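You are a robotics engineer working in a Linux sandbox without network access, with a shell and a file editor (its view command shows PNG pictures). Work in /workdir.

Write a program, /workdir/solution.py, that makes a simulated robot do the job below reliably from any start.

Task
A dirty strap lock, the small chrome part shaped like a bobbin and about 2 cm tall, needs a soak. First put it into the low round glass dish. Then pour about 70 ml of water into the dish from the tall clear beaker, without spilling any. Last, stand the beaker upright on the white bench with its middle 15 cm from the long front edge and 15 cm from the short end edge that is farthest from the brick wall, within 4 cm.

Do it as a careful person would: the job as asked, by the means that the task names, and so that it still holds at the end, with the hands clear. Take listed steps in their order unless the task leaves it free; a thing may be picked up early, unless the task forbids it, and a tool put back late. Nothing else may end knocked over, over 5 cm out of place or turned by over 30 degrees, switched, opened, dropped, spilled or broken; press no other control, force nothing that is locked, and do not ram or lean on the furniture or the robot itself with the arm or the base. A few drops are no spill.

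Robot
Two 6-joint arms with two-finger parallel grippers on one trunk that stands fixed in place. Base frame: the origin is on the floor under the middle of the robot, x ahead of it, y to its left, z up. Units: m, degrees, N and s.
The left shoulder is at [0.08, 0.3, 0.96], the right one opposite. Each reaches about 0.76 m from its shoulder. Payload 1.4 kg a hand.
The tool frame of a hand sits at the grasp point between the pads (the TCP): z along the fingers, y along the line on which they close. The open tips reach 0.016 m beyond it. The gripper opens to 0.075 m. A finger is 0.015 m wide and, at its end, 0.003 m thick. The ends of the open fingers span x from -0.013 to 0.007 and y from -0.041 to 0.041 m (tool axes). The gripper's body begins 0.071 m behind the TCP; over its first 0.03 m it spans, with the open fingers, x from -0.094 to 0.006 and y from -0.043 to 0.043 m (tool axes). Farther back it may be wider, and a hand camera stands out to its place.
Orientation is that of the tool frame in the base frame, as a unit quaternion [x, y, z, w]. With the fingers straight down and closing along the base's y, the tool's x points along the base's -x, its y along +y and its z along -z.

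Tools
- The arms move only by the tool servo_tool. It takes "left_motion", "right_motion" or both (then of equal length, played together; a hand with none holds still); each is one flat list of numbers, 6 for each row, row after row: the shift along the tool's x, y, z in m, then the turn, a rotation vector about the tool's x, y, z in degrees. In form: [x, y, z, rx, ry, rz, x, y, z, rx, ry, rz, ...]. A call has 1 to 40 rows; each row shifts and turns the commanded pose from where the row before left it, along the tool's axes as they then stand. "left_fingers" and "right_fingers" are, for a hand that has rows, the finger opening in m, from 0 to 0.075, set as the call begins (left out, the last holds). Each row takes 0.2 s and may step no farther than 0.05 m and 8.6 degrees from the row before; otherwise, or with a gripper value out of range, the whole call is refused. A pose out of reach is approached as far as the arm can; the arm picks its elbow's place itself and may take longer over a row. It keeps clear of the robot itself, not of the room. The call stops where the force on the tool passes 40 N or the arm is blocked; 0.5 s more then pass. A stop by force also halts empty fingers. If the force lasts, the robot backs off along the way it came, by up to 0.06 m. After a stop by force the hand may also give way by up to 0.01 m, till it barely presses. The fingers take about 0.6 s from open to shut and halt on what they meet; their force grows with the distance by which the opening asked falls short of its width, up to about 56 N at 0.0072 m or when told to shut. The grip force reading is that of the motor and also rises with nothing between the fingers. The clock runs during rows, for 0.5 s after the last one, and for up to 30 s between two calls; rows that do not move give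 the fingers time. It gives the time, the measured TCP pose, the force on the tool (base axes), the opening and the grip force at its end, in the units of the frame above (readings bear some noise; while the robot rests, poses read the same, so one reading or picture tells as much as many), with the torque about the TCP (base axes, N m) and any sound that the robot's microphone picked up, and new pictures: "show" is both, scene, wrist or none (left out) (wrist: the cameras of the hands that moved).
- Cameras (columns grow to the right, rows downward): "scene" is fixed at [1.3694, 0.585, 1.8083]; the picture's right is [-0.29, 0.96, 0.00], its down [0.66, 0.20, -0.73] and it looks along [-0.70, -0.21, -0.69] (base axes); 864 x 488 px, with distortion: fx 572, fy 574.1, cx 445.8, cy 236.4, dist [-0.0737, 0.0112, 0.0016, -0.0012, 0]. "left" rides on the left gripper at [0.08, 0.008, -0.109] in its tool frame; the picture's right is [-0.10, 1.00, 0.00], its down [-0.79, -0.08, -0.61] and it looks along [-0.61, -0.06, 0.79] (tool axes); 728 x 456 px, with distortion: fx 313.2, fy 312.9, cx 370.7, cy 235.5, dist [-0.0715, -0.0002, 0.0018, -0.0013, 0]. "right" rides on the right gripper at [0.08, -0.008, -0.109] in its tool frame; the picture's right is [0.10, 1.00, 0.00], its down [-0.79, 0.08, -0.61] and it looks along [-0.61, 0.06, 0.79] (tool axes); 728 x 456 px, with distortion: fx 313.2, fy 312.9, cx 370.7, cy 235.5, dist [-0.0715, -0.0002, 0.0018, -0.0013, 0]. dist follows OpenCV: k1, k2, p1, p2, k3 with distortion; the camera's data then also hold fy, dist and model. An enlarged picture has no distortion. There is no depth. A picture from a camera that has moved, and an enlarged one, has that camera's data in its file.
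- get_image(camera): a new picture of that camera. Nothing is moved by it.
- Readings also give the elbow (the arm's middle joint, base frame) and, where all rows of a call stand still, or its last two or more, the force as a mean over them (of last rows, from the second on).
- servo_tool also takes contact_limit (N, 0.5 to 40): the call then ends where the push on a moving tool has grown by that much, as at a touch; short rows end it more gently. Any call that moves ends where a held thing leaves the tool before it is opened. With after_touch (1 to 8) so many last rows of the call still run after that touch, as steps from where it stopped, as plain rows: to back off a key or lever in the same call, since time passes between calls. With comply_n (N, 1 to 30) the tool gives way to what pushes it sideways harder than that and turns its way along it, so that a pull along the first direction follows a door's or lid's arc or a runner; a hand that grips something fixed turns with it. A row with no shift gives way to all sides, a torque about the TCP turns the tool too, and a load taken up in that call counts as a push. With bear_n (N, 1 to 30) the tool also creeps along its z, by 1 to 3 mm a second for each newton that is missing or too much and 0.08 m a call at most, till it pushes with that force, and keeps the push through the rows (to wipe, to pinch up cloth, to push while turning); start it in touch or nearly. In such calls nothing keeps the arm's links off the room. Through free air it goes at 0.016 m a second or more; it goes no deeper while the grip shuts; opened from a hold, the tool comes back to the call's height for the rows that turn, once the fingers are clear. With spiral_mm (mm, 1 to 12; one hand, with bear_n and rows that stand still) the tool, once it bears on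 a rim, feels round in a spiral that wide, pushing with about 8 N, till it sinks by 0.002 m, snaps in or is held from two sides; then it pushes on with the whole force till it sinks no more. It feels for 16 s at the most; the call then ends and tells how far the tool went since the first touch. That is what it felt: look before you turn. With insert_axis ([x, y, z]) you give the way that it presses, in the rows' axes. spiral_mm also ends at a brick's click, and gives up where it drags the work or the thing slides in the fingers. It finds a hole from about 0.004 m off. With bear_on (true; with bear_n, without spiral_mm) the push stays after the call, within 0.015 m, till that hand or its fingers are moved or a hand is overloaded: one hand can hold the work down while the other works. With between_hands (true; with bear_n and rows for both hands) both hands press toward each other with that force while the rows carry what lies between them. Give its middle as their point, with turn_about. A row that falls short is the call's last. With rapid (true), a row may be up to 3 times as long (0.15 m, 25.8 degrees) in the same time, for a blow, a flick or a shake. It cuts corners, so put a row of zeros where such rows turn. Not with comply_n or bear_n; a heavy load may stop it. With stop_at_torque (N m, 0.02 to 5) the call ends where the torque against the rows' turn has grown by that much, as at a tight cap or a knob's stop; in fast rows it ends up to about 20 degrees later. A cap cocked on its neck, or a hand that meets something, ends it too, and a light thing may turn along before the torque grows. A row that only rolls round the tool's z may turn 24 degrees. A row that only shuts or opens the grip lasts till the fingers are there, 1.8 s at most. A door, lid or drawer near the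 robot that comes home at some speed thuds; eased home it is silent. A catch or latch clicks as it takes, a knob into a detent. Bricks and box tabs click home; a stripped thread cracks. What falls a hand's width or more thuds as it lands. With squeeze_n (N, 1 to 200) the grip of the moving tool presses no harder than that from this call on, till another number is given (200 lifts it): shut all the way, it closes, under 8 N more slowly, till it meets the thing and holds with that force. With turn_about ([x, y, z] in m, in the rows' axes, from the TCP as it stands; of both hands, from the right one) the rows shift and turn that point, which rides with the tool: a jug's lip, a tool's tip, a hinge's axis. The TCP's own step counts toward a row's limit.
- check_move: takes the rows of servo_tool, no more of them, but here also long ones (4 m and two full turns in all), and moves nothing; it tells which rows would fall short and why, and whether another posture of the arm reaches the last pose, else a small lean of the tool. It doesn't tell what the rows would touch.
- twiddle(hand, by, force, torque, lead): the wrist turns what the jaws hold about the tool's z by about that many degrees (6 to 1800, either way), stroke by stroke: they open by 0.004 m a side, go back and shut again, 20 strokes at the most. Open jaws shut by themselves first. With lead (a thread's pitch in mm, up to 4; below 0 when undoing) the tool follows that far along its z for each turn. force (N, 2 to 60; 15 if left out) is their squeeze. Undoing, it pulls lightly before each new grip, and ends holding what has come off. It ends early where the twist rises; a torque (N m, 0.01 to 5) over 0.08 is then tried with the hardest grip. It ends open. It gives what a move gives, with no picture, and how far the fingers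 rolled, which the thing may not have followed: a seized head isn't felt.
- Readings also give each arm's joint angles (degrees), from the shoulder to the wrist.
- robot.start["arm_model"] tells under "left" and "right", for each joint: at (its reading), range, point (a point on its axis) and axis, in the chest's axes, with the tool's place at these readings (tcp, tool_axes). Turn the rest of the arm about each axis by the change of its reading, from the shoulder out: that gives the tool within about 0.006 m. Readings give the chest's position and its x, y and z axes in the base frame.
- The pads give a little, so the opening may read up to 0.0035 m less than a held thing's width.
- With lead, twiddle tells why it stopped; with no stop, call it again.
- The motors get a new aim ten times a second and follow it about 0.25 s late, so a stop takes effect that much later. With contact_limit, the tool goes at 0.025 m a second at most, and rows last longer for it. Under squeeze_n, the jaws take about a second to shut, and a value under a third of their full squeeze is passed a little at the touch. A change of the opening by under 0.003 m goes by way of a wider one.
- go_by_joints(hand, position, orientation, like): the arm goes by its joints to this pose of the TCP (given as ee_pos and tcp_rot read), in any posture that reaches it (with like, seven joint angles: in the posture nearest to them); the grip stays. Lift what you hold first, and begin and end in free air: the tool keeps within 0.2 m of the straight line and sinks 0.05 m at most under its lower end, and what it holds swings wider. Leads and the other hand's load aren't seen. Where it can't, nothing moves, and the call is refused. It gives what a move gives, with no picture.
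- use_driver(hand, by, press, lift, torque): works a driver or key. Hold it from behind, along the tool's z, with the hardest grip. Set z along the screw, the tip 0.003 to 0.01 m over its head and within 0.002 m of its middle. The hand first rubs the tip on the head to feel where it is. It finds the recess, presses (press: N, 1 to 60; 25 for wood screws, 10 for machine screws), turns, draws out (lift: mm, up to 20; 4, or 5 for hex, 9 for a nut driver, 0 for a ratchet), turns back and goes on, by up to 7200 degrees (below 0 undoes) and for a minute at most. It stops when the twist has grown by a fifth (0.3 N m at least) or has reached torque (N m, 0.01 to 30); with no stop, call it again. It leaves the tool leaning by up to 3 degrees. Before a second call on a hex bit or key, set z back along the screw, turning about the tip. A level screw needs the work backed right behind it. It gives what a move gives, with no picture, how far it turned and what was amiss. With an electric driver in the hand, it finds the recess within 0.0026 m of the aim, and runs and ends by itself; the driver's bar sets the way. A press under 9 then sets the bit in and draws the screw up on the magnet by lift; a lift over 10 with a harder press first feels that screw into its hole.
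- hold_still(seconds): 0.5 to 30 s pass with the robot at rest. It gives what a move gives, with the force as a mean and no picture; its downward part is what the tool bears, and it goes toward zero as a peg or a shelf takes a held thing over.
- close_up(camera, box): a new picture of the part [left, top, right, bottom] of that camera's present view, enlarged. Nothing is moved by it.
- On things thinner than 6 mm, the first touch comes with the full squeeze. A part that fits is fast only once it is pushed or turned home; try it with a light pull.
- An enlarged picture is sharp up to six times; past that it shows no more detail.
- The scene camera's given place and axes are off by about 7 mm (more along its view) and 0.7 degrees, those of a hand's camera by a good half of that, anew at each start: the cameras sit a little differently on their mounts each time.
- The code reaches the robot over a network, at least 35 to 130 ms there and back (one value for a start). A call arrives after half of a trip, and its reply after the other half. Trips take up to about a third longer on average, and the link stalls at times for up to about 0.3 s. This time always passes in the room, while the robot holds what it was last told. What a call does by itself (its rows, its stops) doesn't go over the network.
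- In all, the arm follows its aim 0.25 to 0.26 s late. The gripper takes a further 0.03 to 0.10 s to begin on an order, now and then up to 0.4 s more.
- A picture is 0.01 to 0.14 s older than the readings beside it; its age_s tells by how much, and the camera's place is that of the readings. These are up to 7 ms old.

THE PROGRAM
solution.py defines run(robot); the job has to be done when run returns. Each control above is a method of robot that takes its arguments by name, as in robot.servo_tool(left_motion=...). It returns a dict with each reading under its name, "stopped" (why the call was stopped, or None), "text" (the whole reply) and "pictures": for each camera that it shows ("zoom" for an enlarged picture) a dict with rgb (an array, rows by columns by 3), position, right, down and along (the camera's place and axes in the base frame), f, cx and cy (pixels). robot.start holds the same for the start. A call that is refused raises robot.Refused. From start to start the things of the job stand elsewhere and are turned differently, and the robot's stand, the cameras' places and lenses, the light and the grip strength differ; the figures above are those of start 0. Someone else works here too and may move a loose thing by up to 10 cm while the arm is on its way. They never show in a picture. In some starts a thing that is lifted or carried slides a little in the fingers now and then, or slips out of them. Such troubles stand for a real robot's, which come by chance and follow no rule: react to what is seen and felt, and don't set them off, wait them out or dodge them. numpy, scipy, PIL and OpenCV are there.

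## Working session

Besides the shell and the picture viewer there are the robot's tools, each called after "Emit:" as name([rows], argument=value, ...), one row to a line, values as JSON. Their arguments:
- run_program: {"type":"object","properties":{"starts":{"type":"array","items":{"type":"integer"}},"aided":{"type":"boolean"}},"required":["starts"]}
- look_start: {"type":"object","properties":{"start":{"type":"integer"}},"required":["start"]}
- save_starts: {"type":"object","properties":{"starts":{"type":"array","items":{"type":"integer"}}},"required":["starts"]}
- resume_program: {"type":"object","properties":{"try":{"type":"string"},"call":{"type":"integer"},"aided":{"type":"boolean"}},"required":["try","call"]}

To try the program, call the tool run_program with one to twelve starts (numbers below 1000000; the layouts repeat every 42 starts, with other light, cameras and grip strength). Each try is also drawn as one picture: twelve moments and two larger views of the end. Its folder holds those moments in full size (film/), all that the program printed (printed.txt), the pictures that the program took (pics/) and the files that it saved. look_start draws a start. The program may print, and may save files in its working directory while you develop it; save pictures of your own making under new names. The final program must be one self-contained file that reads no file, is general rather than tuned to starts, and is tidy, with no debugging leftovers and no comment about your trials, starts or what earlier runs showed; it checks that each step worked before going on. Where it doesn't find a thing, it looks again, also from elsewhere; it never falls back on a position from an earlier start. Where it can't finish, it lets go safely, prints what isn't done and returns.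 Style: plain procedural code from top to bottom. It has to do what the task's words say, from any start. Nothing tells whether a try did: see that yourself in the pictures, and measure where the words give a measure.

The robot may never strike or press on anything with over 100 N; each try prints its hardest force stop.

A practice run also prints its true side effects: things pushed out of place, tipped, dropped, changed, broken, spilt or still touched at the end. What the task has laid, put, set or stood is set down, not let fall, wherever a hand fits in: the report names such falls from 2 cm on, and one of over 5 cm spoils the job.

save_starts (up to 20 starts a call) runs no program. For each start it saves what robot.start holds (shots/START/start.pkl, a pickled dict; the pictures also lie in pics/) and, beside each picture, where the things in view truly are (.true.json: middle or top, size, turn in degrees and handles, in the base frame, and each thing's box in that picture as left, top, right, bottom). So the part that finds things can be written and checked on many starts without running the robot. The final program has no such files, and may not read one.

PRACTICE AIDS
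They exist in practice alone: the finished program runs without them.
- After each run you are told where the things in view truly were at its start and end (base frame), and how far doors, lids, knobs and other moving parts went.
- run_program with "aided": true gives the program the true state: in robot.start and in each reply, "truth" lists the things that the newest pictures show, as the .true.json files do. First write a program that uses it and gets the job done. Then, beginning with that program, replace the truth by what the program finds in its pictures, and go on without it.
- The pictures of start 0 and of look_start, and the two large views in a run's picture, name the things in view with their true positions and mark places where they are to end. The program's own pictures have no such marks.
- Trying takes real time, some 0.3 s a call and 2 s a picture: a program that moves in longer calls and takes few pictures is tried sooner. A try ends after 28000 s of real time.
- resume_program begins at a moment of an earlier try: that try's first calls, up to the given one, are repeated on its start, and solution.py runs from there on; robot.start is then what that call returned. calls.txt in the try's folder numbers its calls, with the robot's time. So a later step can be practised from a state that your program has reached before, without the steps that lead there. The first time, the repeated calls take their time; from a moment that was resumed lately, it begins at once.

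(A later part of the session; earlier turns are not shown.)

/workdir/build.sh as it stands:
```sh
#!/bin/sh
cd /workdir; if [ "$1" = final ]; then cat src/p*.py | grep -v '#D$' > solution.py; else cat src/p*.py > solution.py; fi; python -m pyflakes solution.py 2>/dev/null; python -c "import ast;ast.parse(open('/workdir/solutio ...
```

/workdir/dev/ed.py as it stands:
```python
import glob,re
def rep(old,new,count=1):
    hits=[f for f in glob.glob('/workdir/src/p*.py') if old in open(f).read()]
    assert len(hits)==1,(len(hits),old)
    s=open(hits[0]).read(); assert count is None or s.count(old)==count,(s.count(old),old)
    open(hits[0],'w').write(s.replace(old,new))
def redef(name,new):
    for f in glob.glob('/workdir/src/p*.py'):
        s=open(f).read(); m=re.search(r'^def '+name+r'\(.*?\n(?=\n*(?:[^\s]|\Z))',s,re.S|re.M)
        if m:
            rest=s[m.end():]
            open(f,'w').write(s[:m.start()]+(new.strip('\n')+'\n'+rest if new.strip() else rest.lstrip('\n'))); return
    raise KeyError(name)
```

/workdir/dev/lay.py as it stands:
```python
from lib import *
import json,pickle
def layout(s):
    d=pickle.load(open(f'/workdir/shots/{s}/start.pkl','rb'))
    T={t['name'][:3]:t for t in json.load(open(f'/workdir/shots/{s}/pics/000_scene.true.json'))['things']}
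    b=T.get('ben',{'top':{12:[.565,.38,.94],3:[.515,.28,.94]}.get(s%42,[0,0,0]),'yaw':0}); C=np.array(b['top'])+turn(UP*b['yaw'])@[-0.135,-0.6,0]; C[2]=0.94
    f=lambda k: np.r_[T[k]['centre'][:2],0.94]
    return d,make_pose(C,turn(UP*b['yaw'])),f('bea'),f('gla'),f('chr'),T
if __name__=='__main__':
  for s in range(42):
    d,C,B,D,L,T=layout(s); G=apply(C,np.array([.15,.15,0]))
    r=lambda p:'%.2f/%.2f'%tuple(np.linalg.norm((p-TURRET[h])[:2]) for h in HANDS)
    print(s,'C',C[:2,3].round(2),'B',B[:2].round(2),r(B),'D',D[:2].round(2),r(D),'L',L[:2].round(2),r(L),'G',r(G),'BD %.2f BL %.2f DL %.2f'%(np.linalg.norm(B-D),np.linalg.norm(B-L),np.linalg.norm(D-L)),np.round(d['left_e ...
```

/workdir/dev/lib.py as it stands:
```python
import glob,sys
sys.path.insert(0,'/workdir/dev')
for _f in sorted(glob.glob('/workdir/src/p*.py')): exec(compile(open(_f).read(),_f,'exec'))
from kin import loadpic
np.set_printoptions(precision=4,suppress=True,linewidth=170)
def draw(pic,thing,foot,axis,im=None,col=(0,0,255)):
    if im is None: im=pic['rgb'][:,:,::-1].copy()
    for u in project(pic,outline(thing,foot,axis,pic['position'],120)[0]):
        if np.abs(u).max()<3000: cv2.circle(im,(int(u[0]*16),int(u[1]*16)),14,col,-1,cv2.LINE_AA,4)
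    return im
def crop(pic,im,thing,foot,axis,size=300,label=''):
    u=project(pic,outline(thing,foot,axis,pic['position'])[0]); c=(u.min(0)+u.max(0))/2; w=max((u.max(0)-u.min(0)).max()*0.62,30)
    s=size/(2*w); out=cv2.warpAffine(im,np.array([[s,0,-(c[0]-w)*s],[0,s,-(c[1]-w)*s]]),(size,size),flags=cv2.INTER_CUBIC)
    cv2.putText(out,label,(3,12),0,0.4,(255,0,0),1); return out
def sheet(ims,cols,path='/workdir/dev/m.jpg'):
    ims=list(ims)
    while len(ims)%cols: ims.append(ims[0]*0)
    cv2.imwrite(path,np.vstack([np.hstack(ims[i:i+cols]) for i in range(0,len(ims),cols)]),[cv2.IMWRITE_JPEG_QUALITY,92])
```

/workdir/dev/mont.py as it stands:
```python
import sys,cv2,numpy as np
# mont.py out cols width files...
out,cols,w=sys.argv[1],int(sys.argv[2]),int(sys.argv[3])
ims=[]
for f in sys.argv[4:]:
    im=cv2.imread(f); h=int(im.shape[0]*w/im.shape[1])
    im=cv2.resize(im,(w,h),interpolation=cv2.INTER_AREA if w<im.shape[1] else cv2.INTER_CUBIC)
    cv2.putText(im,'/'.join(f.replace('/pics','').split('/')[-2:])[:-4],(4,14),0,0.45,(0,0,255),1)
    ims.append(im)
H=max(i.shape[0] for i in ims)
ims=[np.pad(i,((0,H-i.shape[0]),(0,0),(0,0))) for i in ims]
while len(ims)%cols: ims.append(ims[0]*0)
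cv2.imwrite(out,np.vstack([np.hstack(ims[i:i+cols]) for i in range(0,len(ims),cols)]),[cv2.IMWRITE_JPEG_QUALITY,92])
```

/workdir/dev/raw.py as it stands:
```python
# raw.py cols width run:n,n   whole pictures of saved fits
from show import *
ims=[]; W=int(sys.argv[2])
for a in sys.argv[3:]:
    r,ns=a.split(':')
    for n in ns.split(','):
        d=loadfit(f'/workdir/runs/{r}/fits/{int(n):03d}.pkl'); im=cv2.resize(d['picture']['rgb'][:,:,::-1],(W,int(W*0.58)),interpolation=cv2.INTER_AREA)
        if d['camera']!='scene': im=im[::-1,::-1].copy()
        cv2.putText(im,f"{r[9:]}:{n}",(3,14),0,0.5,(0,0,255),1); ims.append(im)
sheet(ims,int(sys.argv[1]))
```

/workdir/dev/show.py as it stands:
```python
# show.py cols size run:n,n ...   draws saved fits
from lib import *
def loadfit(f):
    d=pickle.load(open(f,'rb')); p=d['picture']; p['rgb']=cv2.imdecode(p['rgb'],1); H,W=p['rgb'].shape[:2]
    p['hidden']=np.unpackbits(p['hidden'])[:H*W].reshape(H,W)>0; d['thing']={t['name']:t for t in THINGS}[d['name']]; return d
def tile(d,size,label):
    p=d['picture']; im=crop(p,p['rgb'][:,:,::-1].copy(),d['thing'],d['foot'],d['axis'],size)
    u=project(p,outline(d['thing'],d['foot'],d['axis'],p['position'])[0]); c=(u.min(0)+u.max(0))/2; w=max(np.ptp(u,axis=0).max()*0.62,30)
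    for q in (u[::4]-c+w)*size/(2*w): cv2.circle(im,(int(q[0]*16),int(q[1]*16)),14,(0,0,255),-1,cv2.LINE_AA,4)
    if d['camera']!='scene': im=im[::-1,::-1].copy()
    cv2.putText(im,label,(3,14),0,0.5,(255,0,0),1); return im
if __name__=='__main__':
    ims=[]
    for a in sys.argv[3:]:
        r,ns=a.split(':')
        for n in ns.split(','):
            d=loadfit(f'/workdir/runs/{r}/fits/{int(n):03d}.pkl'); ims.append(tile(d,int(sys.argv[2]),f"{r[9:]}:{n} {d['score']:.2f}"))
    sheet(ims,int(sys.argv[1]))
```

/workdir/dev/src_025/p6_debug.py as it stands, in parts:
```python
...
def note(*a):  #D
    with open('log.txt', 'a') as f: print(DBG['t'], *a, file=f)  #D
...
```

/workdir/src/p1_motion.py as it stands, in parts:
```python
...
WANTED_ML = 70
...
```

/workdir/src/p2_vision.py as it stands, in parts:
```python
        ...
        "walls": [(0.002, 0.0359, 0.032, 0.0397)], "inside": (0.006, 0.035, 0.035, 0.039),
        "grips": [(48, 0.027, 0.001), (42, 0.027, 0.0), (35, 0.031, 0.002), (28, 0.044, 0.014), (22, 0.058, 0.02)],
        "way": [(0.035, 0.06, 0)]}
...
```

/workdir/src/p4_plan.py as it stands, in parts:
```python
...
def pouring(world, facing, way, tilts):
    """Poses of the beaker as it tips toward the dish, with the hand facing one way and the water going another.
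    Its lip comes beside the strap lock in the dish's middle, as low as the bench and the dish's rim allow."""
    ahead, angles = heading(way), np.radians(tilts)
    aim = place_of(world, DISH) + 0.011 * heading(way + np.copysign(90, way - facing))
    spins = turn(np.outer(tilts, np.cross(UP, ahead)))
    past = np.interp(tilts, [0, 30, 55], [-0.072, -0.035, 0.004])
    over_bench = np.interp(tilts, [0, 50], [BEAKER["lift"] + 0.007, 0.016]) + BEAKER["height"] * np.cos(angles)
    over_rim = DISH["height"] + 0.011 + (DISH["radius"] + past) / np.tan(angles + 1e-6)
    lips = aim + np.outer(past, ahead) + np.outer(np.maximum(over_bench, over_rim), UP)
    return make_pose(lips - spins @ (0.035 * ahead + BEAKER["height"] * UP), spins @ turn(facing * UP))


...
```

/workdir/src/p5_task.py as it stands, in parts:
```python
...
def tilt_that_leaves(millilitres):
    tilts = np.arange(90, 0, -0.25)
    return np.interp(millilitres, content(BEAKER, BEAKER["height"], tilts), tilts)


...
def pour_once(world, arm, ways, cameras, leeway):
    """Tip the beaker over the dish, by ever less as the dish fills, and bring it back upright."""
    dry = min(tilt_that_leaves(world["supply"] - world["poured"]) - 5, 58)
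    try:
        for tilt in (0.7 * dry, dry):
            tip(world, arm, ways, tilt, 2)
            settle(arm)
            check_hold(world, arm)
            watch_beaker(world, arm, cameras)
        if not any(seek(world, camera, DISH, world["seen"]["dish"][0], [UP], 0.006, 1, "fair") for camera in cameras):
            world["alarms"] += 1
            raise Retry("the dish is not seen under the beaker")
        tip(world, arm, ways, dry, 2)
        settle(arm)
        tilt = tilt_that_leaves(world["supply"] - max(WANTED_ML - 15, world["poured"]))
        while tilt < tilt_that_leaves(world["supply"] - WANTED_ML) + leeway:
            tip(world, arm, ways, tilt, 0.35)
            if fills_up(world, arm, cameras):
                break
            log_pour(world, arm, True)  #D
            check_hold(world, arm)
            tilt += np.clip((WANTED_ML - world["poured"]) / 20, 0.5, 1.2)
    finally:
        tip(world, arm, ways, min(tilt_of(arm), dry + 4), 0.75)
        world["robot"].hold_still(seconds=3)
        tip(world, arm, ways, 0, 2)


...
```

View /workdir/dev/m.jpg

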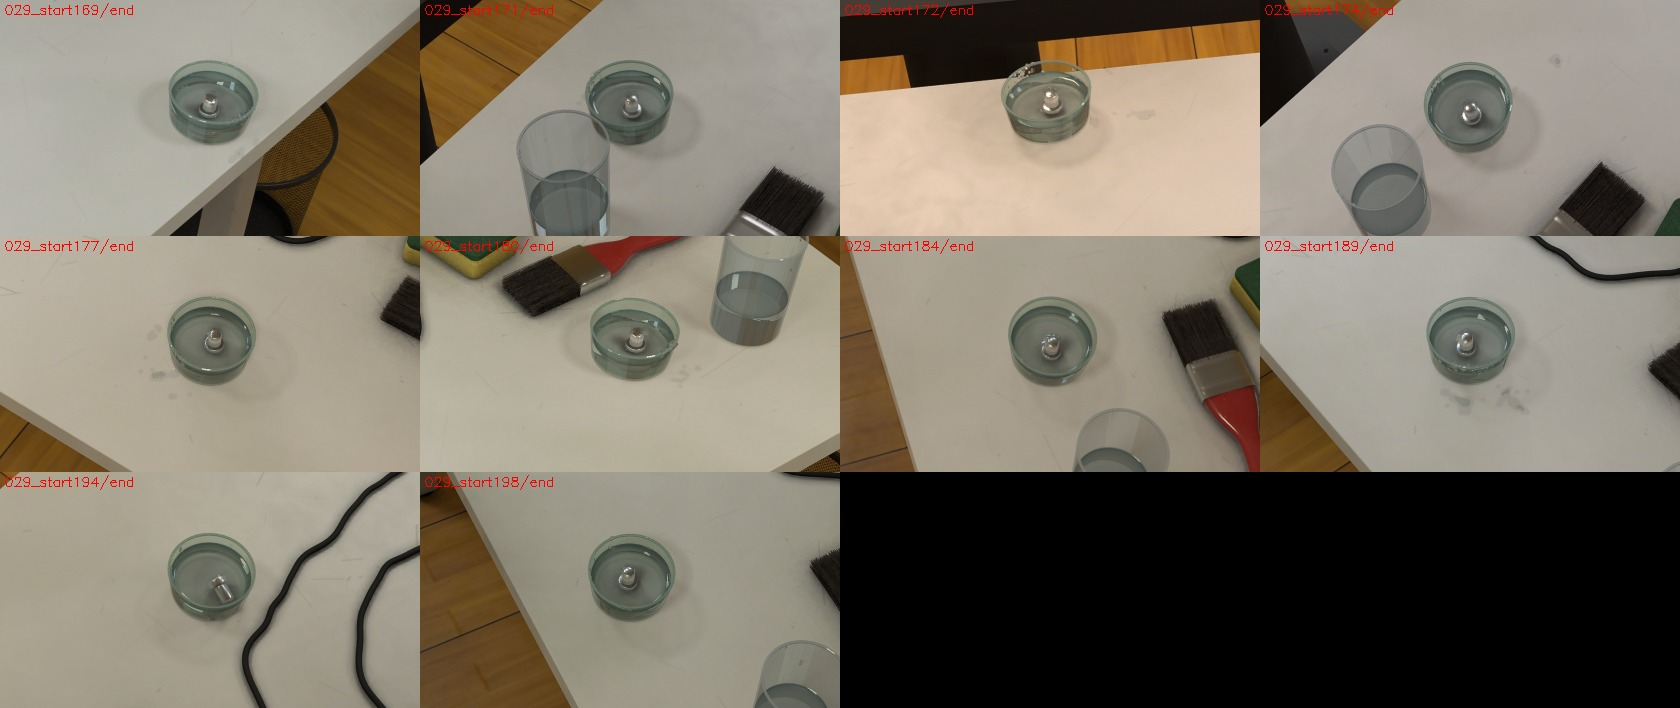

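```bash
cd /workdir && for s in 177 180 189 172 184 198; do echo == $s; awk '/ pour /{n=0} {a[n++]=$0} END{for(i=0;i<n;i++)print a[i]}' runs/029_start$s/log.txt | grep -E "DISH|TILT| pour " | cut -c1-60 | awk '{printf "%s; ", $0}' | sed 's/expected/e/g; s/lag [^;]*//g' | cut -c1-900; echo; grep -B6 -m1 "DISH" runs/029_start$s/log.txt | grep "#" | cut -c1-50; done; python dev/mont.py dev/m.jpg 3 560 runs/029_start{177,180,189,172,184,198}/pour.jpg
```

```text
== 177
115.7 pour 42.80179401212099 55.0; 134.5 TILT cmd 1.1 est 1.5 ; 141.9 TILT cmd 36.3 est 36.5 ; 146.2 TILT cmd 52.8 est 52.5 ; 159.3 DISH 27.0 e 45; 159.3 DISH 30.5 e 45; 159.3 DISH 39.0 e 45; 159.3 DISH 42.0 e 45; 159.3 DISH 42.0 e 45; 159.3 TILT cmd 65.0 est 64.5 ; 171.2 DISH 48.0 e 54; 171.2 DISH 49.5 e 54; 171.2 DISH 49.5 e 54; 171.2 TILT cmd 66.2 est 65.8 ; 179.9 DISH 57.0 e 62; 179.9 DISH 59.5 e 62; 179.9 DISH 61.0 e 62; 179.9 DISH 61.5 e 62; 179.9 TILT cmd 67.2 est 66.8 ; 189.3 DISH 61.5 e 66; 189.3 TILT cmd 67.7 est 67.3 ; 194.0 DISH 65.5 e 69; 

146.2 #46 scene dish 0.01/0.01 NO d [-3.  -0.6 -1.
146.2 #47 left dish 0.71/1.00 d [ 1.2 -0.4 -1.4] l
159.3 #48 scene dish 0.09/0.11 NO d [ 0.  -1.   0.
159.3 #49 left dish 0.73/1.00 d [ 1.2  0.3 -1.8] l
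== 180
109.8 pour -50.40824739711827 -54.99999999999999; 123.8 TILT cmd 1.0 est 1.1 ; 130.3 TILT cmd 36.5 est 36.6 ; 134.4 TILT cmd 52.8 est 52.7 ; 145.1 DISH 35.5 e 45; 145.1 DISH 37.0 e 45; 145.1 DISH 43.0 e 45; 145.1 DISH 45.5 e 45; 145.1 DISH 47.0 e 45; 145.1 DISH 49.0 e 45; 145.1 DISH 48.5 e 45; 145.1 TILT cmd 65.0 est 64.7 ; 158.5 DISH 49.5 e 53; 158.5 TILT cmd 66.1 est 65.7 ; 163.4 DISH 55.5 e 61; 163.4 DISH 57.5 e 61; 163.4 DISH 58.0 e 61; 163.4 TILT cmd 67.1 est 67.1 ; 171.0 DISH 64.0 e 65; 

134.4 #43 scene dish 0.42/0.30 NO d [-0.6 -0.2 -1.
134.4 #44 right dish 0.71/1.00 d [-0.3 -1.1 -0.5] 
145.1 #45 scene dish 0.34/0.27 NO d [-0.7  0.4 -1.
145.1 #46 right dish 0.69/1.00 d [-0.2 -1.6 -1.3] 
== 189
159.3 pour -52.721580015781214 -40.0; 170.5 TILT cmd 1.3 est 1.2 ; 176.7 TILT cmd 37.2 est 37.2 ; 181.2 TILT cmd 52.4 est 52.4 ; 193.9 DISH 25.5 e 45; 193.9 DISH 29.0 e 45; 193.9 DISH 34.0 e 45; 193.9 DISH 36.0 e 45; 193.9 DISH 37.0 e 45; 193.9 TILT cmd 65.0 est 64.9 ; 205.4 DISH 46.5 e 54; 205.4 DISH 48.0 e 54; 205.4 DISH 49.5 e 54; 205.4 DISH 50.0 e 54; 205.4 TILT cmd 66.2 est 65.7 ; 214.2 DISH 55.5 e 62; 214.2 DISH 58.0 e 62; 214.2 DISH 59.0 e 62; 214.2 TILT cmd 67.2 est 66.7 ; 221.5 DISH 60.0 e 66; 221.5 TILT cmd 67.7 est 67.4 ; 225.5 DISH 69.0 e 69; 

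181.2 #65 scene dish 0.74/0.79 d [-4.8 -5.1  9.5] 
193.9 #66 scene dish 0.72/0.60 d [-5.6 -6.1 11.4] 
193.9 #67 right dish 0.72/1.00 d [ 0.5 -1.8 -1.2] 
== 172
109.8 pour -62.042999418403895 -40.0; 125.3 TILT cmd 1.6 est 1.4 ; 131.4 TILT cmd 36.7 est 36.6 ; 137.0 TILT cmd 52.5 est 52.6 ; 147.9 DISH 40.5 e 45; 147.9 DISH 43.0 e 45; 147.9 DISH 49.5 e 45; 147.9 DISH 53.0 e 45; 147.9 DISH 55.5 e 45; 147.9 DISH 57.5 e 45; 147.9 DISH 57.5 e 45; 147.9 TILT cmd 65.0 est 64.9 ; 162.8 DISH 58.0 e 50; 162.8 TILT cmd 65.6 est 65.7 ; 167.8 DISH 61.5 e 54; 167.8 DISH 63.0 e 54; 167.8 DISH 63.5 e 54; 167.8 TILT cmd 66.2 est 66.5 ; 175.6 DISH 68.5 e 58; 

137.0 #53 scene dish 0.70/0.85 d [23.4  1.6 21. ] 
147.9 #54 scene dish 0.69/0.78 d [23.3  1.6 20.9] 
147.9 #55 right dish 0.66/1.00 d [ 0.1 -1.5 -1.4] 
== 184
108.6 pour -51.98776227557391 -55.00000000000001; 120.8 TILT cmd 1.9 est 2.2 ; 128.7 TILT cmd 36.3 est 36.4 ; 132.8 TILT cmd 52.2 est 51.8 ; 143.5 DISH 39.5 e 45; 143.5 DISH 42.5 e 45; 143.5 DISH 48.0 e 45; 143.5 DISH 49.5 e 45; 143.5 DISH 49.5 e 45; 143.5 TILT cmd 64.9 est 64.9 ; 154.3 DISH 52.5 e 53; 154.3 DISH 52.5 e 53; 154.3 TILT cmd 65.9 est 65.3 ; 160.1 DISH 57.0 e 59; 160.1 DISH 58.0 e 59; 160.1 TILT cmd 66.8 est 66.6 ; 165.8 DISH 58.5 e 64; 165.8 TILT cmd 67.4 est 67.3 ; 170.2 DISH 64.0 e 68; 

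132.8 #49 scene dish 0.59/0.86 d [-3.  -5.6 12. ] 
143.5 #50 scene dish 0.61/0.61 d [-2.8 -5.3 11.2] 
143.5 #51 right dish 0.60/1.00 d [-0.5 -1.9 -0.9] 
== 198
117.6 pour 74.34269461983735 40.0; 136.4 TILT cmd 0.6 est 0.7 ; 144.1 TILT cmd 36.5 est 36.7 ; 148.0 TILT cmd 52.6 est 52.4 ; 159.1 DISH 27.0 e 45; 159.1 DISH 27.5 e 45; 159.1 TILT cmd 64.8 est 64.5 ; 165.9 DISH 46.0 e 54; 165.9 DISH 49.0 e 54; 165.9 DISH 50.5 e 54; 165.9 DISH 50.5 e 54; 165.9 TILT cmd 66.0 est 65.7 ; 175.6 DISH 58.0 e 62; 175.6 DISH 59.5 e 62; 175.6 DISH 60.0 e 62; 175.6 TILT cmd 67.0 est 66.8 ; 183.3 DISH 64.5 e 65; 

148.0 #44 scene dish 0.04/0.03 NO d [-0.7  0.4 -1.
148.0 #45 left dish 0.69/1.00 d [-0.7  1.2 -0.4] l
159.1 #46 scene dish 0.01/0.02 NO d [ 4.5 -3.9 -0.
159.1 #47 left dish 0.70/1.00 d [-0.3  1.1 -1.5] l
```

View /workdir/dev/m.jpg

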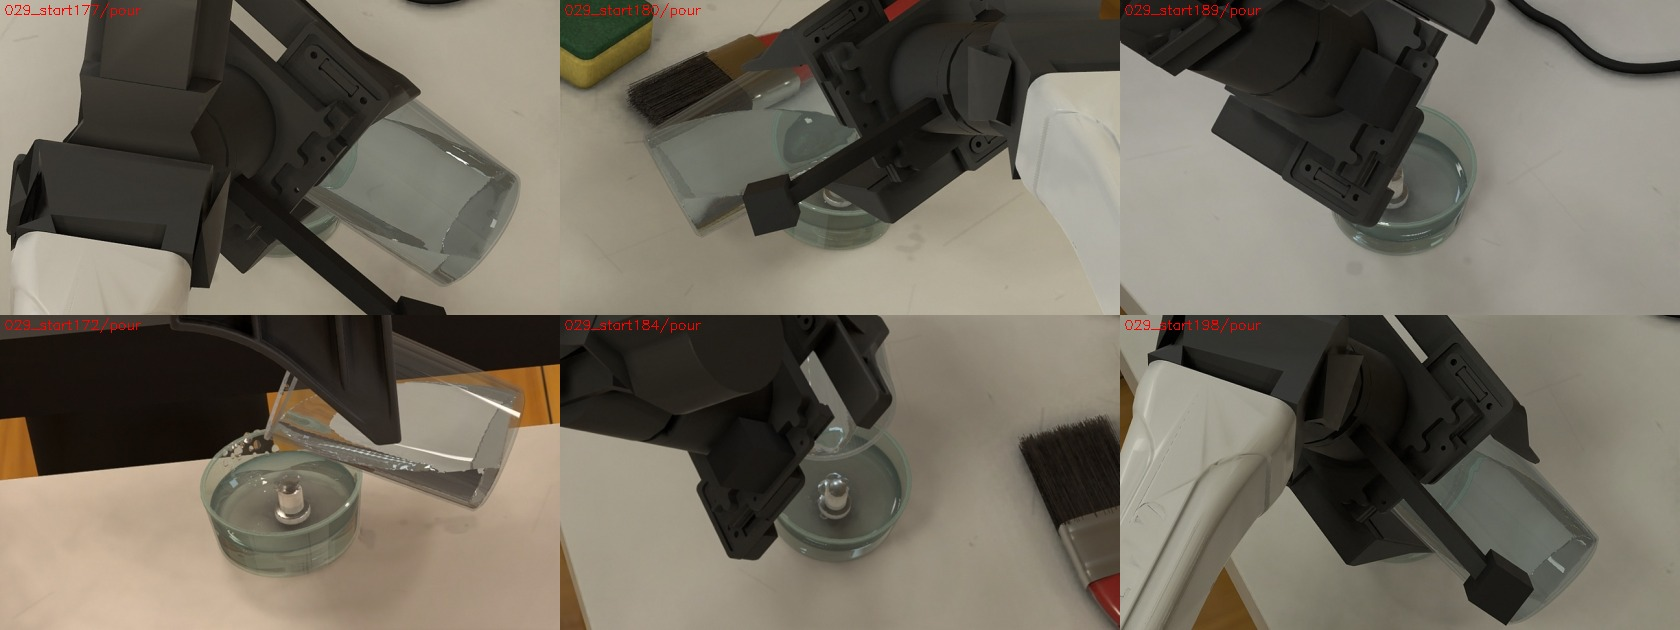

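```bash
cd /workdir/dev && grep -E "#(6[4-9]|[7-9][0-9]|10[0-9]) " ../runs/029_start189/log.txt | awk '{printf "%s %s %s %s; ", $1,$2,$3,$4}'; echo; python raw.py 4 420 029_start189:66,67,74,75,76,77,84,85,90,91,92,93,96,97 029_start177:49,59,65,73,75,79
```

```text
181.2 #64 right beaker; 181.2 #65 scene dish; 193.9 #66 scene dish; 193.9 #67 right dish; 193.9 #68 scene dish; 193.9 #69 right dish; 193.9 #70 scene dish; 193.9 #71 right dish; 193.9 #72 scene dish; 193.9 #73 right dish; 193.9 #74 scene dish; 193.9 #75 right dish; 193.9 #76 left beaker; 205.4 #77 scene dish; 205.4 #78 right dish; 205.4 #79 scene dish; 205.4 #80 right dish; 205.4 #81 scene dish; 205.4 #82 right dish; 205.4 #83 scene dish; 205.4 #84 right dish; 205.4 #85 left beaker; 214.2 #86 scene dish; 214.2 #87 right dish; 214.2 #88 scene dish; 214.2 #89 right dish; 214.2 #90 scene dish; 214.2 #91 right dish; 214.2 #92 left beaker; 221.5 #93 scene dish; 221.5 #94 right dish; 221.5 #95 left beaker; 225.5 #96 scene dish; 225.5 #97 right dish; 243.6 #98 scene beaker; 243.6 #99 right beaker; 243.6 #100 scene dish; 243.6 #101 right dish; 256.4 #102 left beaker; 256.4 #103 scene dish; 260.8 #104 left beaker; 266.2 #105 left beaker; 283.0 #106 scene beaker; 283.0 #107 scene beaker; 283.0 #108 scene dish; 
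```

View /workdir/dev/m.jpg

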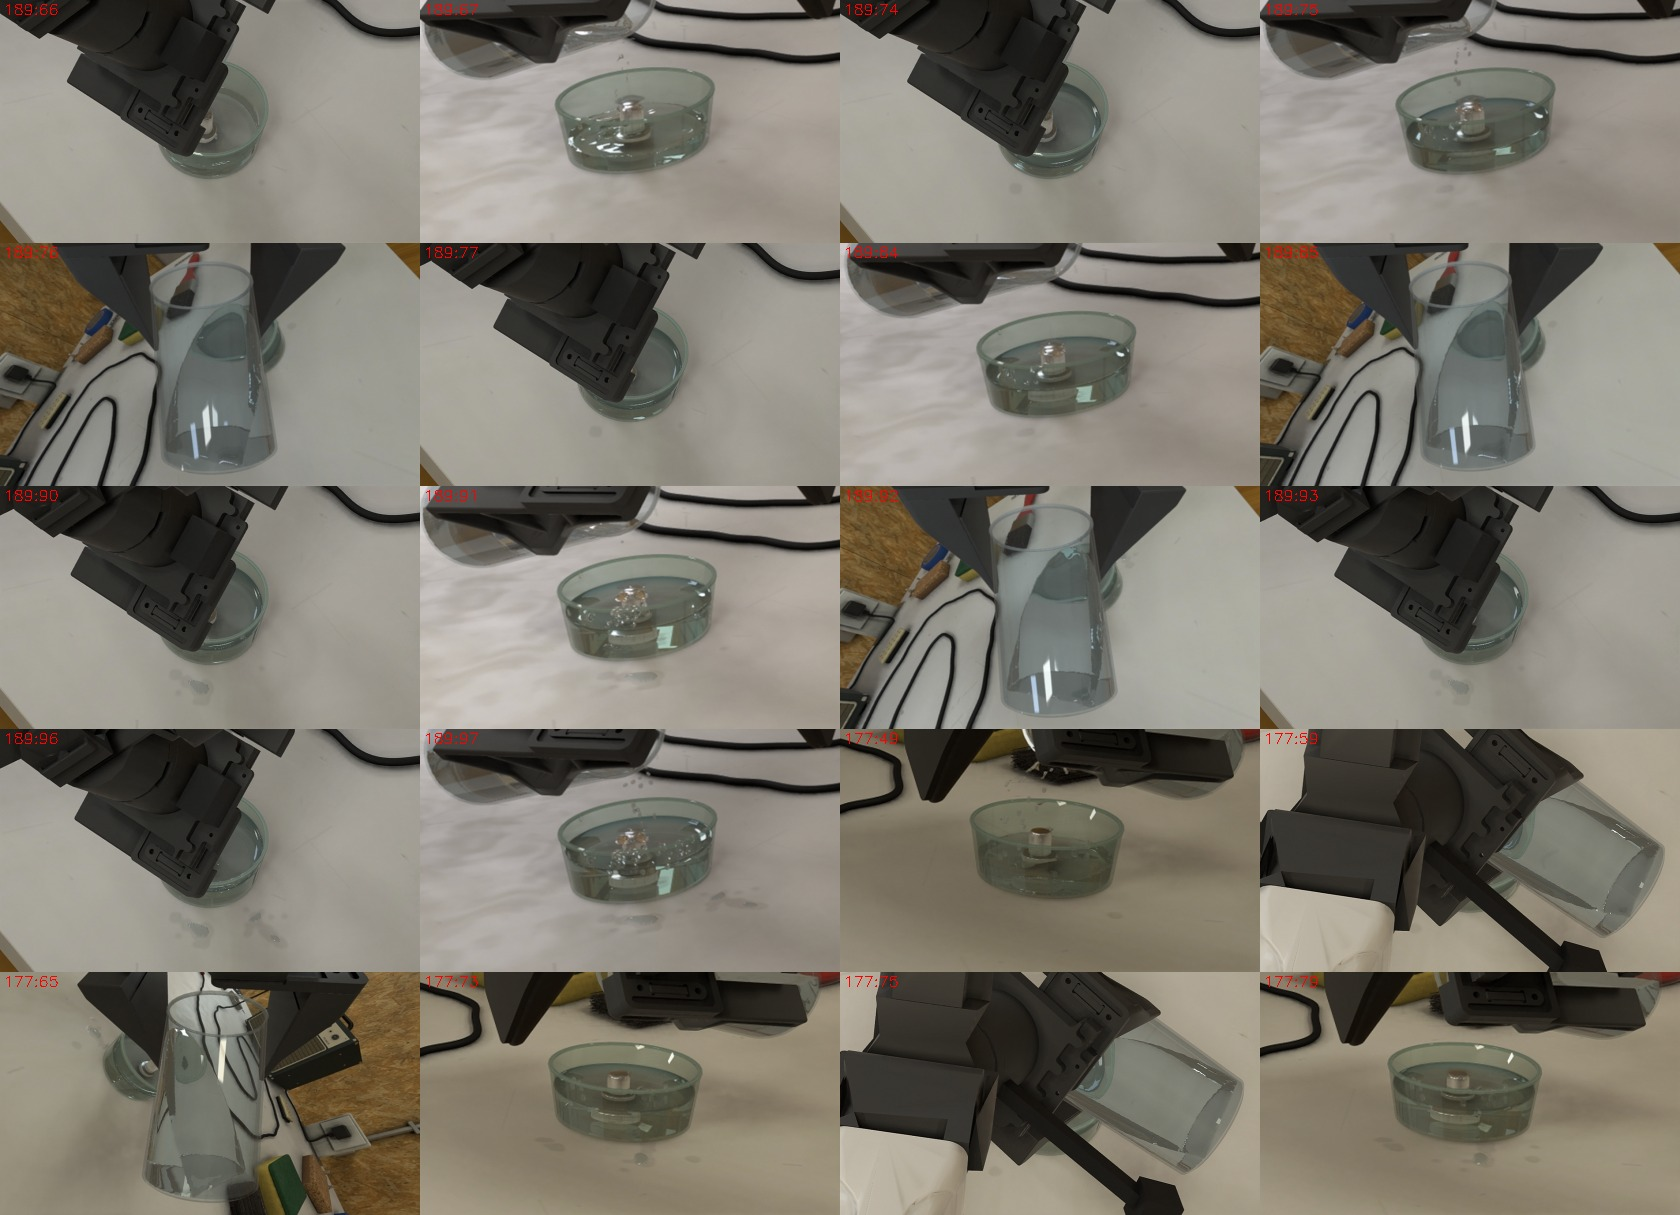

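```bash
cd /workdir/dev && python - <<'E'
from ed import *
rep('''"grips": [(48, 0.027, 0.001), (42, 0.027, 0.0), (35, 0.031, 0.002), (28, 0.044, 0.014), (22, 0.058, 0.02)],''',
'''"grips": [(48, 0.027, -0.009), (40, 0.027, -0.008), (35, 0.031, 0.002), (28, 0.044, 0.014), (22, 0.058, 0.02)],''')
rep("Its lip comes beside the strap lock in the dish's middle, as low as","Its lip comes beside the dish's middle, clear of the strap lock, as low as")
E
cd /workdir && cat > src/p7_hook.py <<'E'
_ds = dish_shown  #D
def dish_shown(world, arm, stands, grips):  #D
    s = _ds(world, arm, stands, grips)  #D
    return s if world["alarms"] else np.array([0 * s[0] + 1, s[1]])  #D
E
./build.sh; rm src/p7_hook.py; cd dev; python t8.py "[0,1,6,7,9,12,16,19,36,41]"
```

```text
1517 solution.py
0 s:l42(2.7) d35 | b:l28(8.1) P-12,-68(4.7) v0.67,1.00 | b:l28(5.2)>59,15 b:r14(1.8) R4.9 | 4s
1 s:r42(1.2) d48 | b:r21(4.7) P36,40(3.1) v0.54,1.00 R2.7 | b:r21(0.1) | 3s
6 s:l48(6.0) d40 | b:l21(5.2) P-24,-55(3.7) v0.96,1.00 | b:l21(0.4) | 3s
7 s:l36(6.5) d40 | b:r21(5.9) P12,68(5.4) v0.62,1.00 | b:r21(0.1) | 3s
9 s:r48(1.2) d40 | b:r21(5.6) P24,55(4.4) v0.08,1.00 | b:r21(0.1) | 3s
12 s:l48(1.3) d40 | b:l21(5.0) P-24,-55(3.6) v0.08,1.00 | b:l21(0.1) | 3s
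16 s:l48(1.3) d40 | b:l21(5.2) P-24,-55(3.6) v0.42,1.00 | b:l21(0.4) | 3s
19 s:l48(1.4) d40 | b:l28(7.1) P-24,-55(3.7) v0.92,1.00 | b:l28(3.6)>54,8 b:r28(0.1) | 3s
36 s:r36(2.2) d40 | b:l21(7.8)>54,7 b:r28(3.2) P24,55(3.6) v0.00,1.00 | b:r28(0.0) | 4s
41 s:l48(1.8) d40 | b:l21(6.8) P0,-68(4.5) v0.21,1.00 | b:l21(1.0) | 3s
```

Emit:
run_program(starts=[188,179,189,177,180,172])

```text
start 188: the program ran to its end; ended at 371 s after 302 calls; force stops 0; side effects: none; picture: runs/030_start188/film.png
truly, at the start (base frame, m): chrome strap lock middle [0.547, 0.005, 0.952], turned 148.0 degrees; glass cleaning dish middle [0.578, -0.166, 0.958], turned 64.0 degrees; beaker of water middle [0.768, 0.133, 0.995], turned 117.0 degrees; bench front strip top [0.774, 0.117, 0.94], turned -45.0 degrees; open-ended spanner middle [0.521, -0.42, 0.941], turned -40.0 degrees; dusting brush middle [0.594, -0.283, 0.948], turned 45.0 degrees
truly, at the end (base frame, m): chrome strap lock middle [0.588, -0.165, 0.956], turned 132.0 degrees; glass cleaning dish middle [0.578, -0.166, 0.958], turned 64.0 degrees; beaker of water middle [0.483, -0.212, 0.995], turned 85.0 degrees; bench front strip top [0.774, 0.117, 0.94], turned -45.0 degrees; open-ended spanner middle [0.521, -0.42, 0.941], turned -40.0 degrees; dusting brush middle [0.594, -0.283, 0.948], turned 45.0 degrees
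The beaker holds 182 ml
Looking again: the right hand doesn't see the strap lock where it was
Looking again: the dish is not seen under the beaker
Looking again: the dish was not found
70 ml have been poured
Done
end beaker 113.5; end dish 71.0; t 369.4 cpu 58

start 179: the program ran to its end; ended at 264 s after 224 calls; force stops 0; side effects: none; picture: runs/030_start179/film.png
truly, at the start (base frame, m): chrome strap lock middle [0.525, 0.047, 0.952], turned -101.0 degrees; glass cleaning dish middle [0.554, -0.087, 0.958], turned 89.0 degrees; beaker of water middle [0.596, 0.197, 0.995], turned -134.0 degrees; bench front strip top [0.565, 0.13, 0.94], turned 0.0 degrees; dusting brush middle [0.72, -0.28, 0.948], turned 90.0 degrees
truly, at the end (base frame, m): chrome strap lock middle [0.557, -0.088, 0.956], turned -105.0 degrees; glass cleaning dish middle [0.554, -0.087, 0.958], turned 89.0 degrees; beaker of water middle [0.596, -0.32, 0.995], turned 174.0 degrees; bench front strip top [0.565, 0.13, 0.94], turned 0.0 degrees
truly, parts that move: tuner input socket turns from 0 (shut) to 360 (open) degrees: 0 at the start, 0 to 0 on the way, 0 at the end; tuner power key slides from 0 (shut) to 2 (open) mm: -0 at the start, -0 to -0 on the way, -0 at the end
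The beaker holds 180 ml
73 ml have been poured
Done
end beaker 107.5; end dish 76.5; t 263.1 cpu 42

start 189: the program ran to its end; ended at 300 s after 267 calls; force stops 0; side effects: none; picture: runs/030_start189/film.png
truly, at the start (base frame, m): chrome strap lock middle [0.467, 0.131, 0.952], turned 62.0 degrees; glass cleaning dish middle [0.578, 0.143, 0.958], turned -51.0 degrees; beaker of water middle [0.592, 0.293, 0.995], turned 64.0 degrees; bench front strip top [0.565, 0.33, 0.94], turned 0.0 degrees
truly, at the end (base frame, m): chrome strap lock middle [0.589, 0.141, 0.956], turned 88.0 degrees; glass cleaning dish middle [0.578, 0.143, 0.958], turned -51.0 degrees; beaker of water middle [0.58, -0.128, 0.995], turned 36.0 degrees; bench front strip top [0.565, 0.33, 0.94], turned 0.0 degrees
The beaker holds 182 ml
Looking again: the left hand doesn't see the strap lock where it was
Looking again: the beaker has slid in the fingers
68 ml have been poured
Done
end beaker 116.5; end dish 69.5; t 299.5 cpu 54

start 177: the program ran to its end; ended at 232 s after 187 calls; force stops 0; side effects: none; picture: runs/030_start177/film.png
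truly, at the start (base frame, m): chrome strap lock middle [0.528, 0.015, 0.952], turned 19.0 degrees; glass cleaning dish middle [0.623, -0.108, 0.958], turned 143.0 degrees; beaker of water middle [0.66, 0.01, 0.995], turned -179.0 degrees; bench front strip top [0.615, 0.08, 0.94], turned 0.0 degrees
truly, at the end (base frame, m): chrome strap lock middle [0.641, -0.1, 0.956], turned 2.0 degrees; glass cleaning dish middle [0.623, -0.108, 0.958], turned 143.0 degrees; beaker of water middle [0.632, -0.372, 0.995], turned 146.0 degrees; bench front strip top [0.615, 0.08, 0.94], turned 0.0 degrees
The beaker holds 181 ml
66 ml have been poured
Done
end beaker 117.0; end dish 69.0; t 230.6 cpu 35

start 180: the program ran to its end; ended at 220 s after 173 calls; force stops 0; side effects: none; picture: runs/030_start180/film.png
truly, at the start (base frame, m): chrome strap lock middle [0.514, 0.168, 0.952], turned -142.0 degrees; glass cleaning dish middle [0.608, 0.033, 0.958], turned 154.0 degrees; beaker of water middle [0.559, 0.391, 0.995], turned 3.0 degrees; open-ended spanner middle [0.765, -0.179, 0.941], turned 5.0 degrees; dusting brush middle [0.72, -0.03, 0.948], turned 90.0 degrees
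truly, at the end (base frame, m): chrome strap lock middle [0.615, 0.025, 0.956], turned -153.0 degrees; glass cleaning dish middle [0.608, 0.033, 0.958], turned 154.0 degrees; beaker of water middle [0.576, -0.087, 0.995], turned -45.0 degrees; bench front strip top [0.565, 0.38, 0.94], turned 0.0 degrees
The beaker holds 181 ml
68 ml have been poured
Done
end beaker 113.5; end dish 72.5; t 218.2 cpu 34

start 172: the program ran to its end; ended at 227 s after 191 calls; force stops 0; side effects: none; picture: runs/030_start172/film.png
truly, at the start (base frame, m): chrome strap lock middle [0.594, 0.227, 0.952], turned -79.0 degrees; glass cleaning dish middle [0.443, 0.118, 0.958], turned -82.0 degrees; beaker of water middle [0.493, 0.364, 0.995], turned -111.0 degrees; bench front strip top [0.515, 0.33, 0.94], turned 0.0 degrees; open-ended spanner middle [0.715, -0.229, 0.941], turned 5.0 degrees; dusting brush middle [0.67, -0.08, 0.948], turned 90.0 degrees
truly, at the end (base frame, m): chrome strap lock middle [0.452, 0.115, 0.956], turned -94.0 degrees; glass cleaning dish middle [0.443, 0.118, 0.958], turned -82.0 degrees; beaker of water middle [0.533, -0.13, 0.995], turned -155.0 degrees; bench front strip top [0.515, 0.33, 0.94], turned 0.0 degrees
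The beaker holds 182 ml
72 ml have been poured
Done
end beaker 111.5; end dish 76.0; t 225.4 cpu 36
```

```bash
cd /workdir && python dev/mont.py dev/m.jpg 3 560 runs/030_start*/end.jpg; for s in 177 179; do echo == $s; awk '/choose strap/{f=1} /choose beaker/{f=0} f' runs/030_start$s/log.txt | cut -c1-150; done; awk '$1>58 && $1<86' runs/030_start177/trace.txt | cut -c1-140
```

```text
== 177
44.1 choose strap lock 1.2 right [-6.   0.  22.5] 48 None
44.1 route right [0. 0.] 0.0 [[29, -40, 111], [33, -30, 109], [36, -21, 108], [39, -13, 107], [41, -6, 107]]
53.5 #11 right strap lock 0.63/1.00 d [ 3.5  3.5 -4. ] lean 1.2
53.5   shift right [14.   9.9 -5.1] twist [-0.6 -0.4  0.5]
53.5 #12 scene beaker 0.76/1.00 d [-7.8 -5.3 12.4] lean 0.6
53.5 #13 scene dish 0.75/1.00 d [-5.3 -2.7  9.3] lean 0.5
58.4 #14 right strap lock 0.64/1.00 d [-0.9 -8.4  4.6] lean 0.9
58.4   shift right [13.1  1.6 -0.5] twist [-0.6 -0.4  0.5]
63.0 #15 right strap lock 0.59/1.00 d [-1.3  0.5  0.9] lean 1.1
63.0   shift right [11.8  2.   0.4] twist [-0.6 -0.4  0.5]
63.0 #16 scene beaker 0.76/0.95 d [-7.7 -5.2 12.3] lean 0.6
63.0 #17 scene dish 0.75/1.00 d [-5.4 -2.7  9.6] lean 0.5
73.8 choose strap lock 0.8 right [-6.   0.  22.5] 48 None
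73.8 #18 scene beaker 0.76/0.94 d [-7.  -4.7 11.2] lean 0.6
73.8 #19 scene dish 0.75/1.00 d [-5.3 -2.7  9.3] lean 0.5
73.8 route right [0.4 2.1] 2.1 [[51, 1, 97], [52, -3, 98], [53, -7, 99], [55, -9, 102], [59, -12, 103]]
79.9 #20 scene beaker 0.78/0.85 d [-7.4 -5.  11.8] lean 0.5
79.9 #21 right dish 0.73/1.00 d [ 0.8 -1.7  0. ] lean 0.6
79.9   shift right [11.9  0.5  0.2] twist [-0.8  0.1  0.7]
89.2 route right [0.1 0. ] 0.1 [[59, -12, 103], [49, -20, 106], [43, -27, 108], [35, -34, 109], [29, -39, 111]]
93.7 #22 scene dish 0.75/1.00 d [-5.1 -2.5  9.1] lean 0.5
93.7 #23 scene beaker 0.78/1.00 d [-6.9 -4.7 11.1] lean 0.4
93.7 #24 scene strap lock 0.72/1.00 d [20.   8.4  1.5] lean 0.2
== 179
43.1 choose strap lock 0.8 right [-6.   0.  22.5] 48 None
43.1 route right [0. 0.] 0.0 [[31, -40, 110], [35, -29, 108], [38, -20, 108], [41, -11, 107], [43, -4, 107]]
51.7 #11 right strap lock 0.65/1.00 d [ 4.   6.1 -2.3] lean 1.8
51.7   shift right [-4.8 19.1  4.4] twist [ 1.3  2.2 -0.9]
51.7 #12 scene beaker 0.70/1.00 d [-7.1 10.7  8.9] lean 0.3
51.7 #13 scene dish 0.78/1.00 d [-6.5 14.9  9.5] lean 0.2
55.6 #14 right strap lock 0.67/1.00 d [-7.  0.  5.] lean 1.3
55.6   shift right [-11.7  19.1   9.4] twist [ 1.3  2.2 -0.9]
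57.6 #15 right strap lock 0.63/1.00 d [-0.7  0.3  0.9] lean 1.4
57.6   shift right [-12.4  19.4  10.2] twist [ 1.3  2.2 -0.9]
57.6 #16 scene beaker 0.70/1.00 d [-7.5 11.4  9.4] lean 0.4
70.6 choose strap lock 0.4 right [-6.   0.  22.5] 48 None
70.6 #17 scene beaker 0.71/1.00 d [-6.9 10.6  8.8] lean 0.3
70.6 route right [0.1 2.1] 2.1 [[53, 3, 97], [52, -1, 98], [52, -5, 101], [52, -7, 102], [54, -11, 103]]
73.6 #18 scene beaker 0.69/1.00 d [-7.3 11.4  9.3] lean 0.3
76.2 #19 scene beaker 0.72/1.00 d [-7.5 11.5  9.5] lean 0.3
76.2 #20 scene dish 0.76/1.00 d [-6.8 15.5  9.8] lean 0.2
77.6 #21 right dish 0.73/1.00 d [ 0.8 -3.9 -0.6] lean 0.6
77.6   shift right [-12.3  14.9   9.4] twist [ 1.5  2.8 -1.1]
85.3 route right [0.1 0. ] 0.1 [[54, -11, 103], [49, -18, 105], [43, -25, 107], [37, -33, 108], [32, -40, 110]]
89.1 #22 scene dish 0.78/1.00 d [-6.3 14.2  9.2] lean 0.1
89.1 #23 scene beaker 0.73/1.00 d [-7.1 10.9  9.1] lean 0.3
89.1 #24 scene strap lock 0.60/1.00 d [ 4.  -2.1  3.4] lean 0.2
58.4 right [ 491.    -2.2 1005.4] e=[-0.5  1.5 -2. ] r=[-0.1  0.2  0.4] gap=0.0398 g=0.0 q=[35. 29. 70. 40.  1. -0.]
60.6 right [516.1   2.5 988.6] e=[ 3.2 -0.7  4.6] r=[ 0.5 -0.8 -0.4] gap=0.0398 g=0.0 q=[34. 34. 67. 37.  0. -1.]
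61.4 right [517.2   4.2 988.5] e=[4.3 1.  4.5] r=[ 0.5 -0.8 -0.1] gap=0.0398 g=0.1 q=[34. 34. 66. 37.  0. -1.]
62.2 right [515.    4.3 986.2] e=[2.1 1.1 2.2] r=[ 0.2 -0.3  0.2] gap=0.0398 g=0.0 q=[34. 34. 66. 38.  0. -1.]
63.0 right [511.7   3.  978.7] e=[-1.2 -0.2 -5.3] r=[-0.4  0.4  0.2] gap=0.0398 g=0.0 q=[34. 34. 68. 37.  0. -1.]
67.0 right [522.8  12.3 961. ] e=[-3.6 -1.5 -1.9] r=[-0.4  0.7  0.3] gap=0.0398 g=0.0 q=[34. 38. 65. 36.  0. -1.]
67.8 right [526.1  14.1 962.5] e=[-0.3  0.3 -0.4] r=[ 0.1 -0.1  0. ] gap=0.0398 g=0.1 q=[34. 38. 65. 35.  0. -1.]
70.8 right [526.6  14.8 962.3] e=[ 0.2  1.  -0.6] r=[ 0.1 -0.1  0. ] gap=0.0163 g=21.5 q=[34. 38. 65. 35.  0. -1.]
72.2 right [520.5   9.9 968.3] e=[-0.2  0.1 -6.6] r=[-0.4  0.5  0.1] gap=0.0163 g=21.3 q=[34. 37. 65. 37.  0. -1.]
73.0 right [518.3   8.9 970.5] e=[-2.4 -0.9 -4.4] r=[-0.6  0.9  0. ] gap=0.0163 g=22.2 q=[34. 37. 65. 38.  0. -1.]
73.8 right [519.5   9.3 973.5] e=[-1.2 -0.5 -1.4] r=[-0.2  0.4  0.1] gap=0.0163 g=22.1 q=[34. 36. 65. 38.  0. -1.]
77.4 right [544.9 -70.8 990.8] e=[-0.7 -1.9 -5. ] r=[-0.4  0.2 -0.3] gap=0.0163 g=21.4 q=[26. 28. 77. 30.  1. -1.]
79.9 right [ 599.4 -118.2 1029. ] e=[-0.5 -1.5  1.6] r=[ 0.1 -0.2  0. ] gap=0.0163 g=21.5 q=[19. 33. 62. 35.  1. -0.]
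84.3 right [ 633.5 -107.2  969.2] e=[ 0.4 -0.2  2. ] r=[ 0.1 -0.2 -0. ] gap=0.0163 g=21.3 q=[19. 42. 62. 26.  1. -1.]
```

View /workdir/dev/m.jpg

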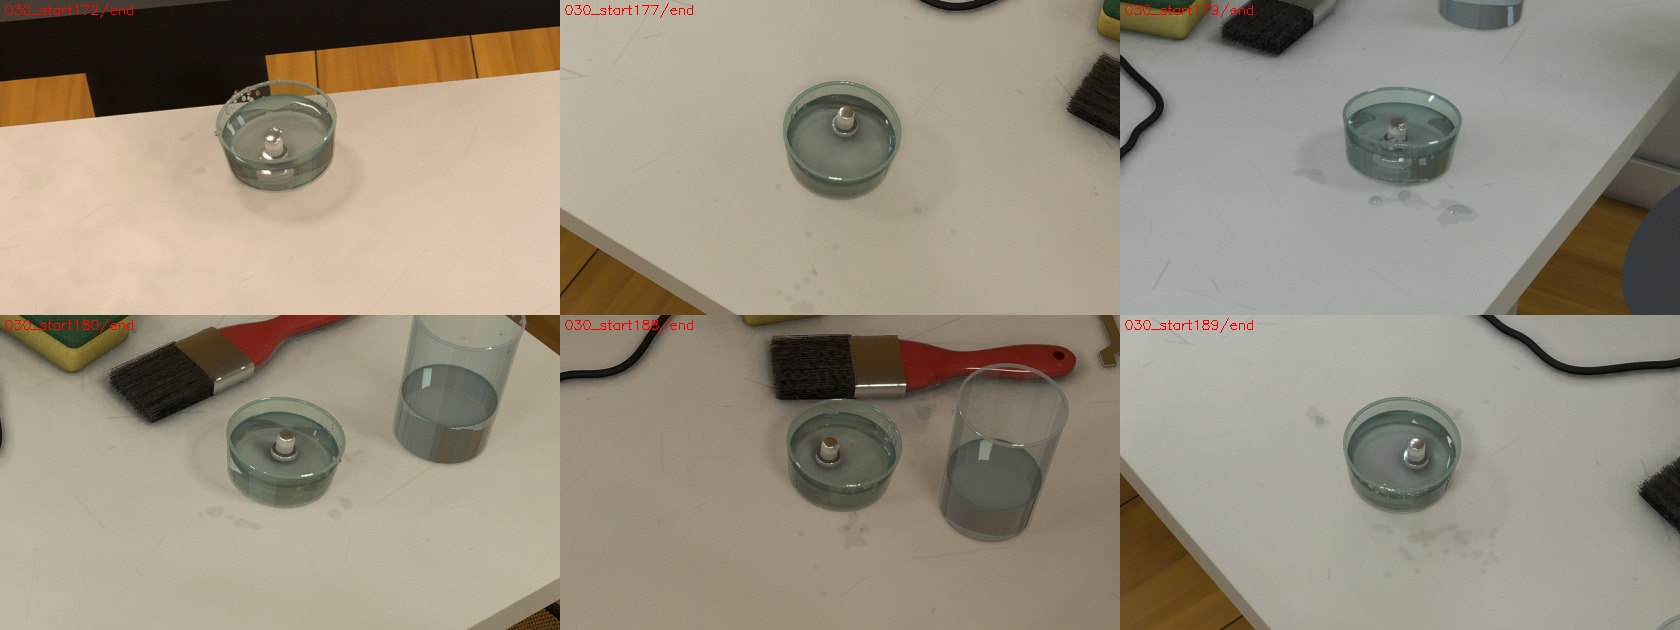

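```bash
cd /workdir/dev && python - <<'E'
from ed import *
rep('''        tilt = tilt_that_leaves(world["supply"] - max(WANTED_ML - 15''','''        dump(world, arm, ways, cameras, dry)  #D
        tilt = tilt_that_leaves(world["supply"] - max(WANTED_ML - 15''')
open('/workdir/src/p6_debug.py','a').write('''def dump(world, arm, *more):  #D
    w = {**world, 'robot': None, 'earlier tiles': [], 'arms': {h: {**a, 'robot': None, 'held': None} for h, a in world['arms'].items()}}  #D
    pickle.dump((w, arm['hand'], *more), open('state.pkl', 'wb')); note('DUMP')  #D
''')
E
cd ..; ./build.sh; ls shots | head -3; cat $(ls shots/*/pics/*scene.true.json | head -1) | head -c 1500
```

```text
1517 solution.py
0
1
10
{"time_s": 0.0, "things": [{"name": "chrome strap lock", "centre": [0.672, 0.16, 0.952], "size": [0.018, 0.018, 0.024], "yaw": 163.0, "tilt": 0, "foot_top_z": [0.94, 0.964], "box": [337, 269, 346, 282]}, {"name": "glass cleaning dish", "centre": [0.625, 0.031, 0.958], "size": [0.08, 0.078, 0.035], "yaw": 33.0, "tilt": 0, "foot_top_z": [0.94, 0.975], "box": [274, 225, 313, 261]}, {"name": "beaker of water", "centre": [0.636, 0.274, 0.995], "size": [0.072, 0.07, 0.11], "yaw": -97.0, "tilt": 0, "foot_top_z": [0.94, 1.05], "box": [378, 227, 416, 290]}, {"name": "bench front strip", "top": [0.665, 0.33, 0.94], "size": [0.23, 1.1], "yaw": 0.0}]}
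```

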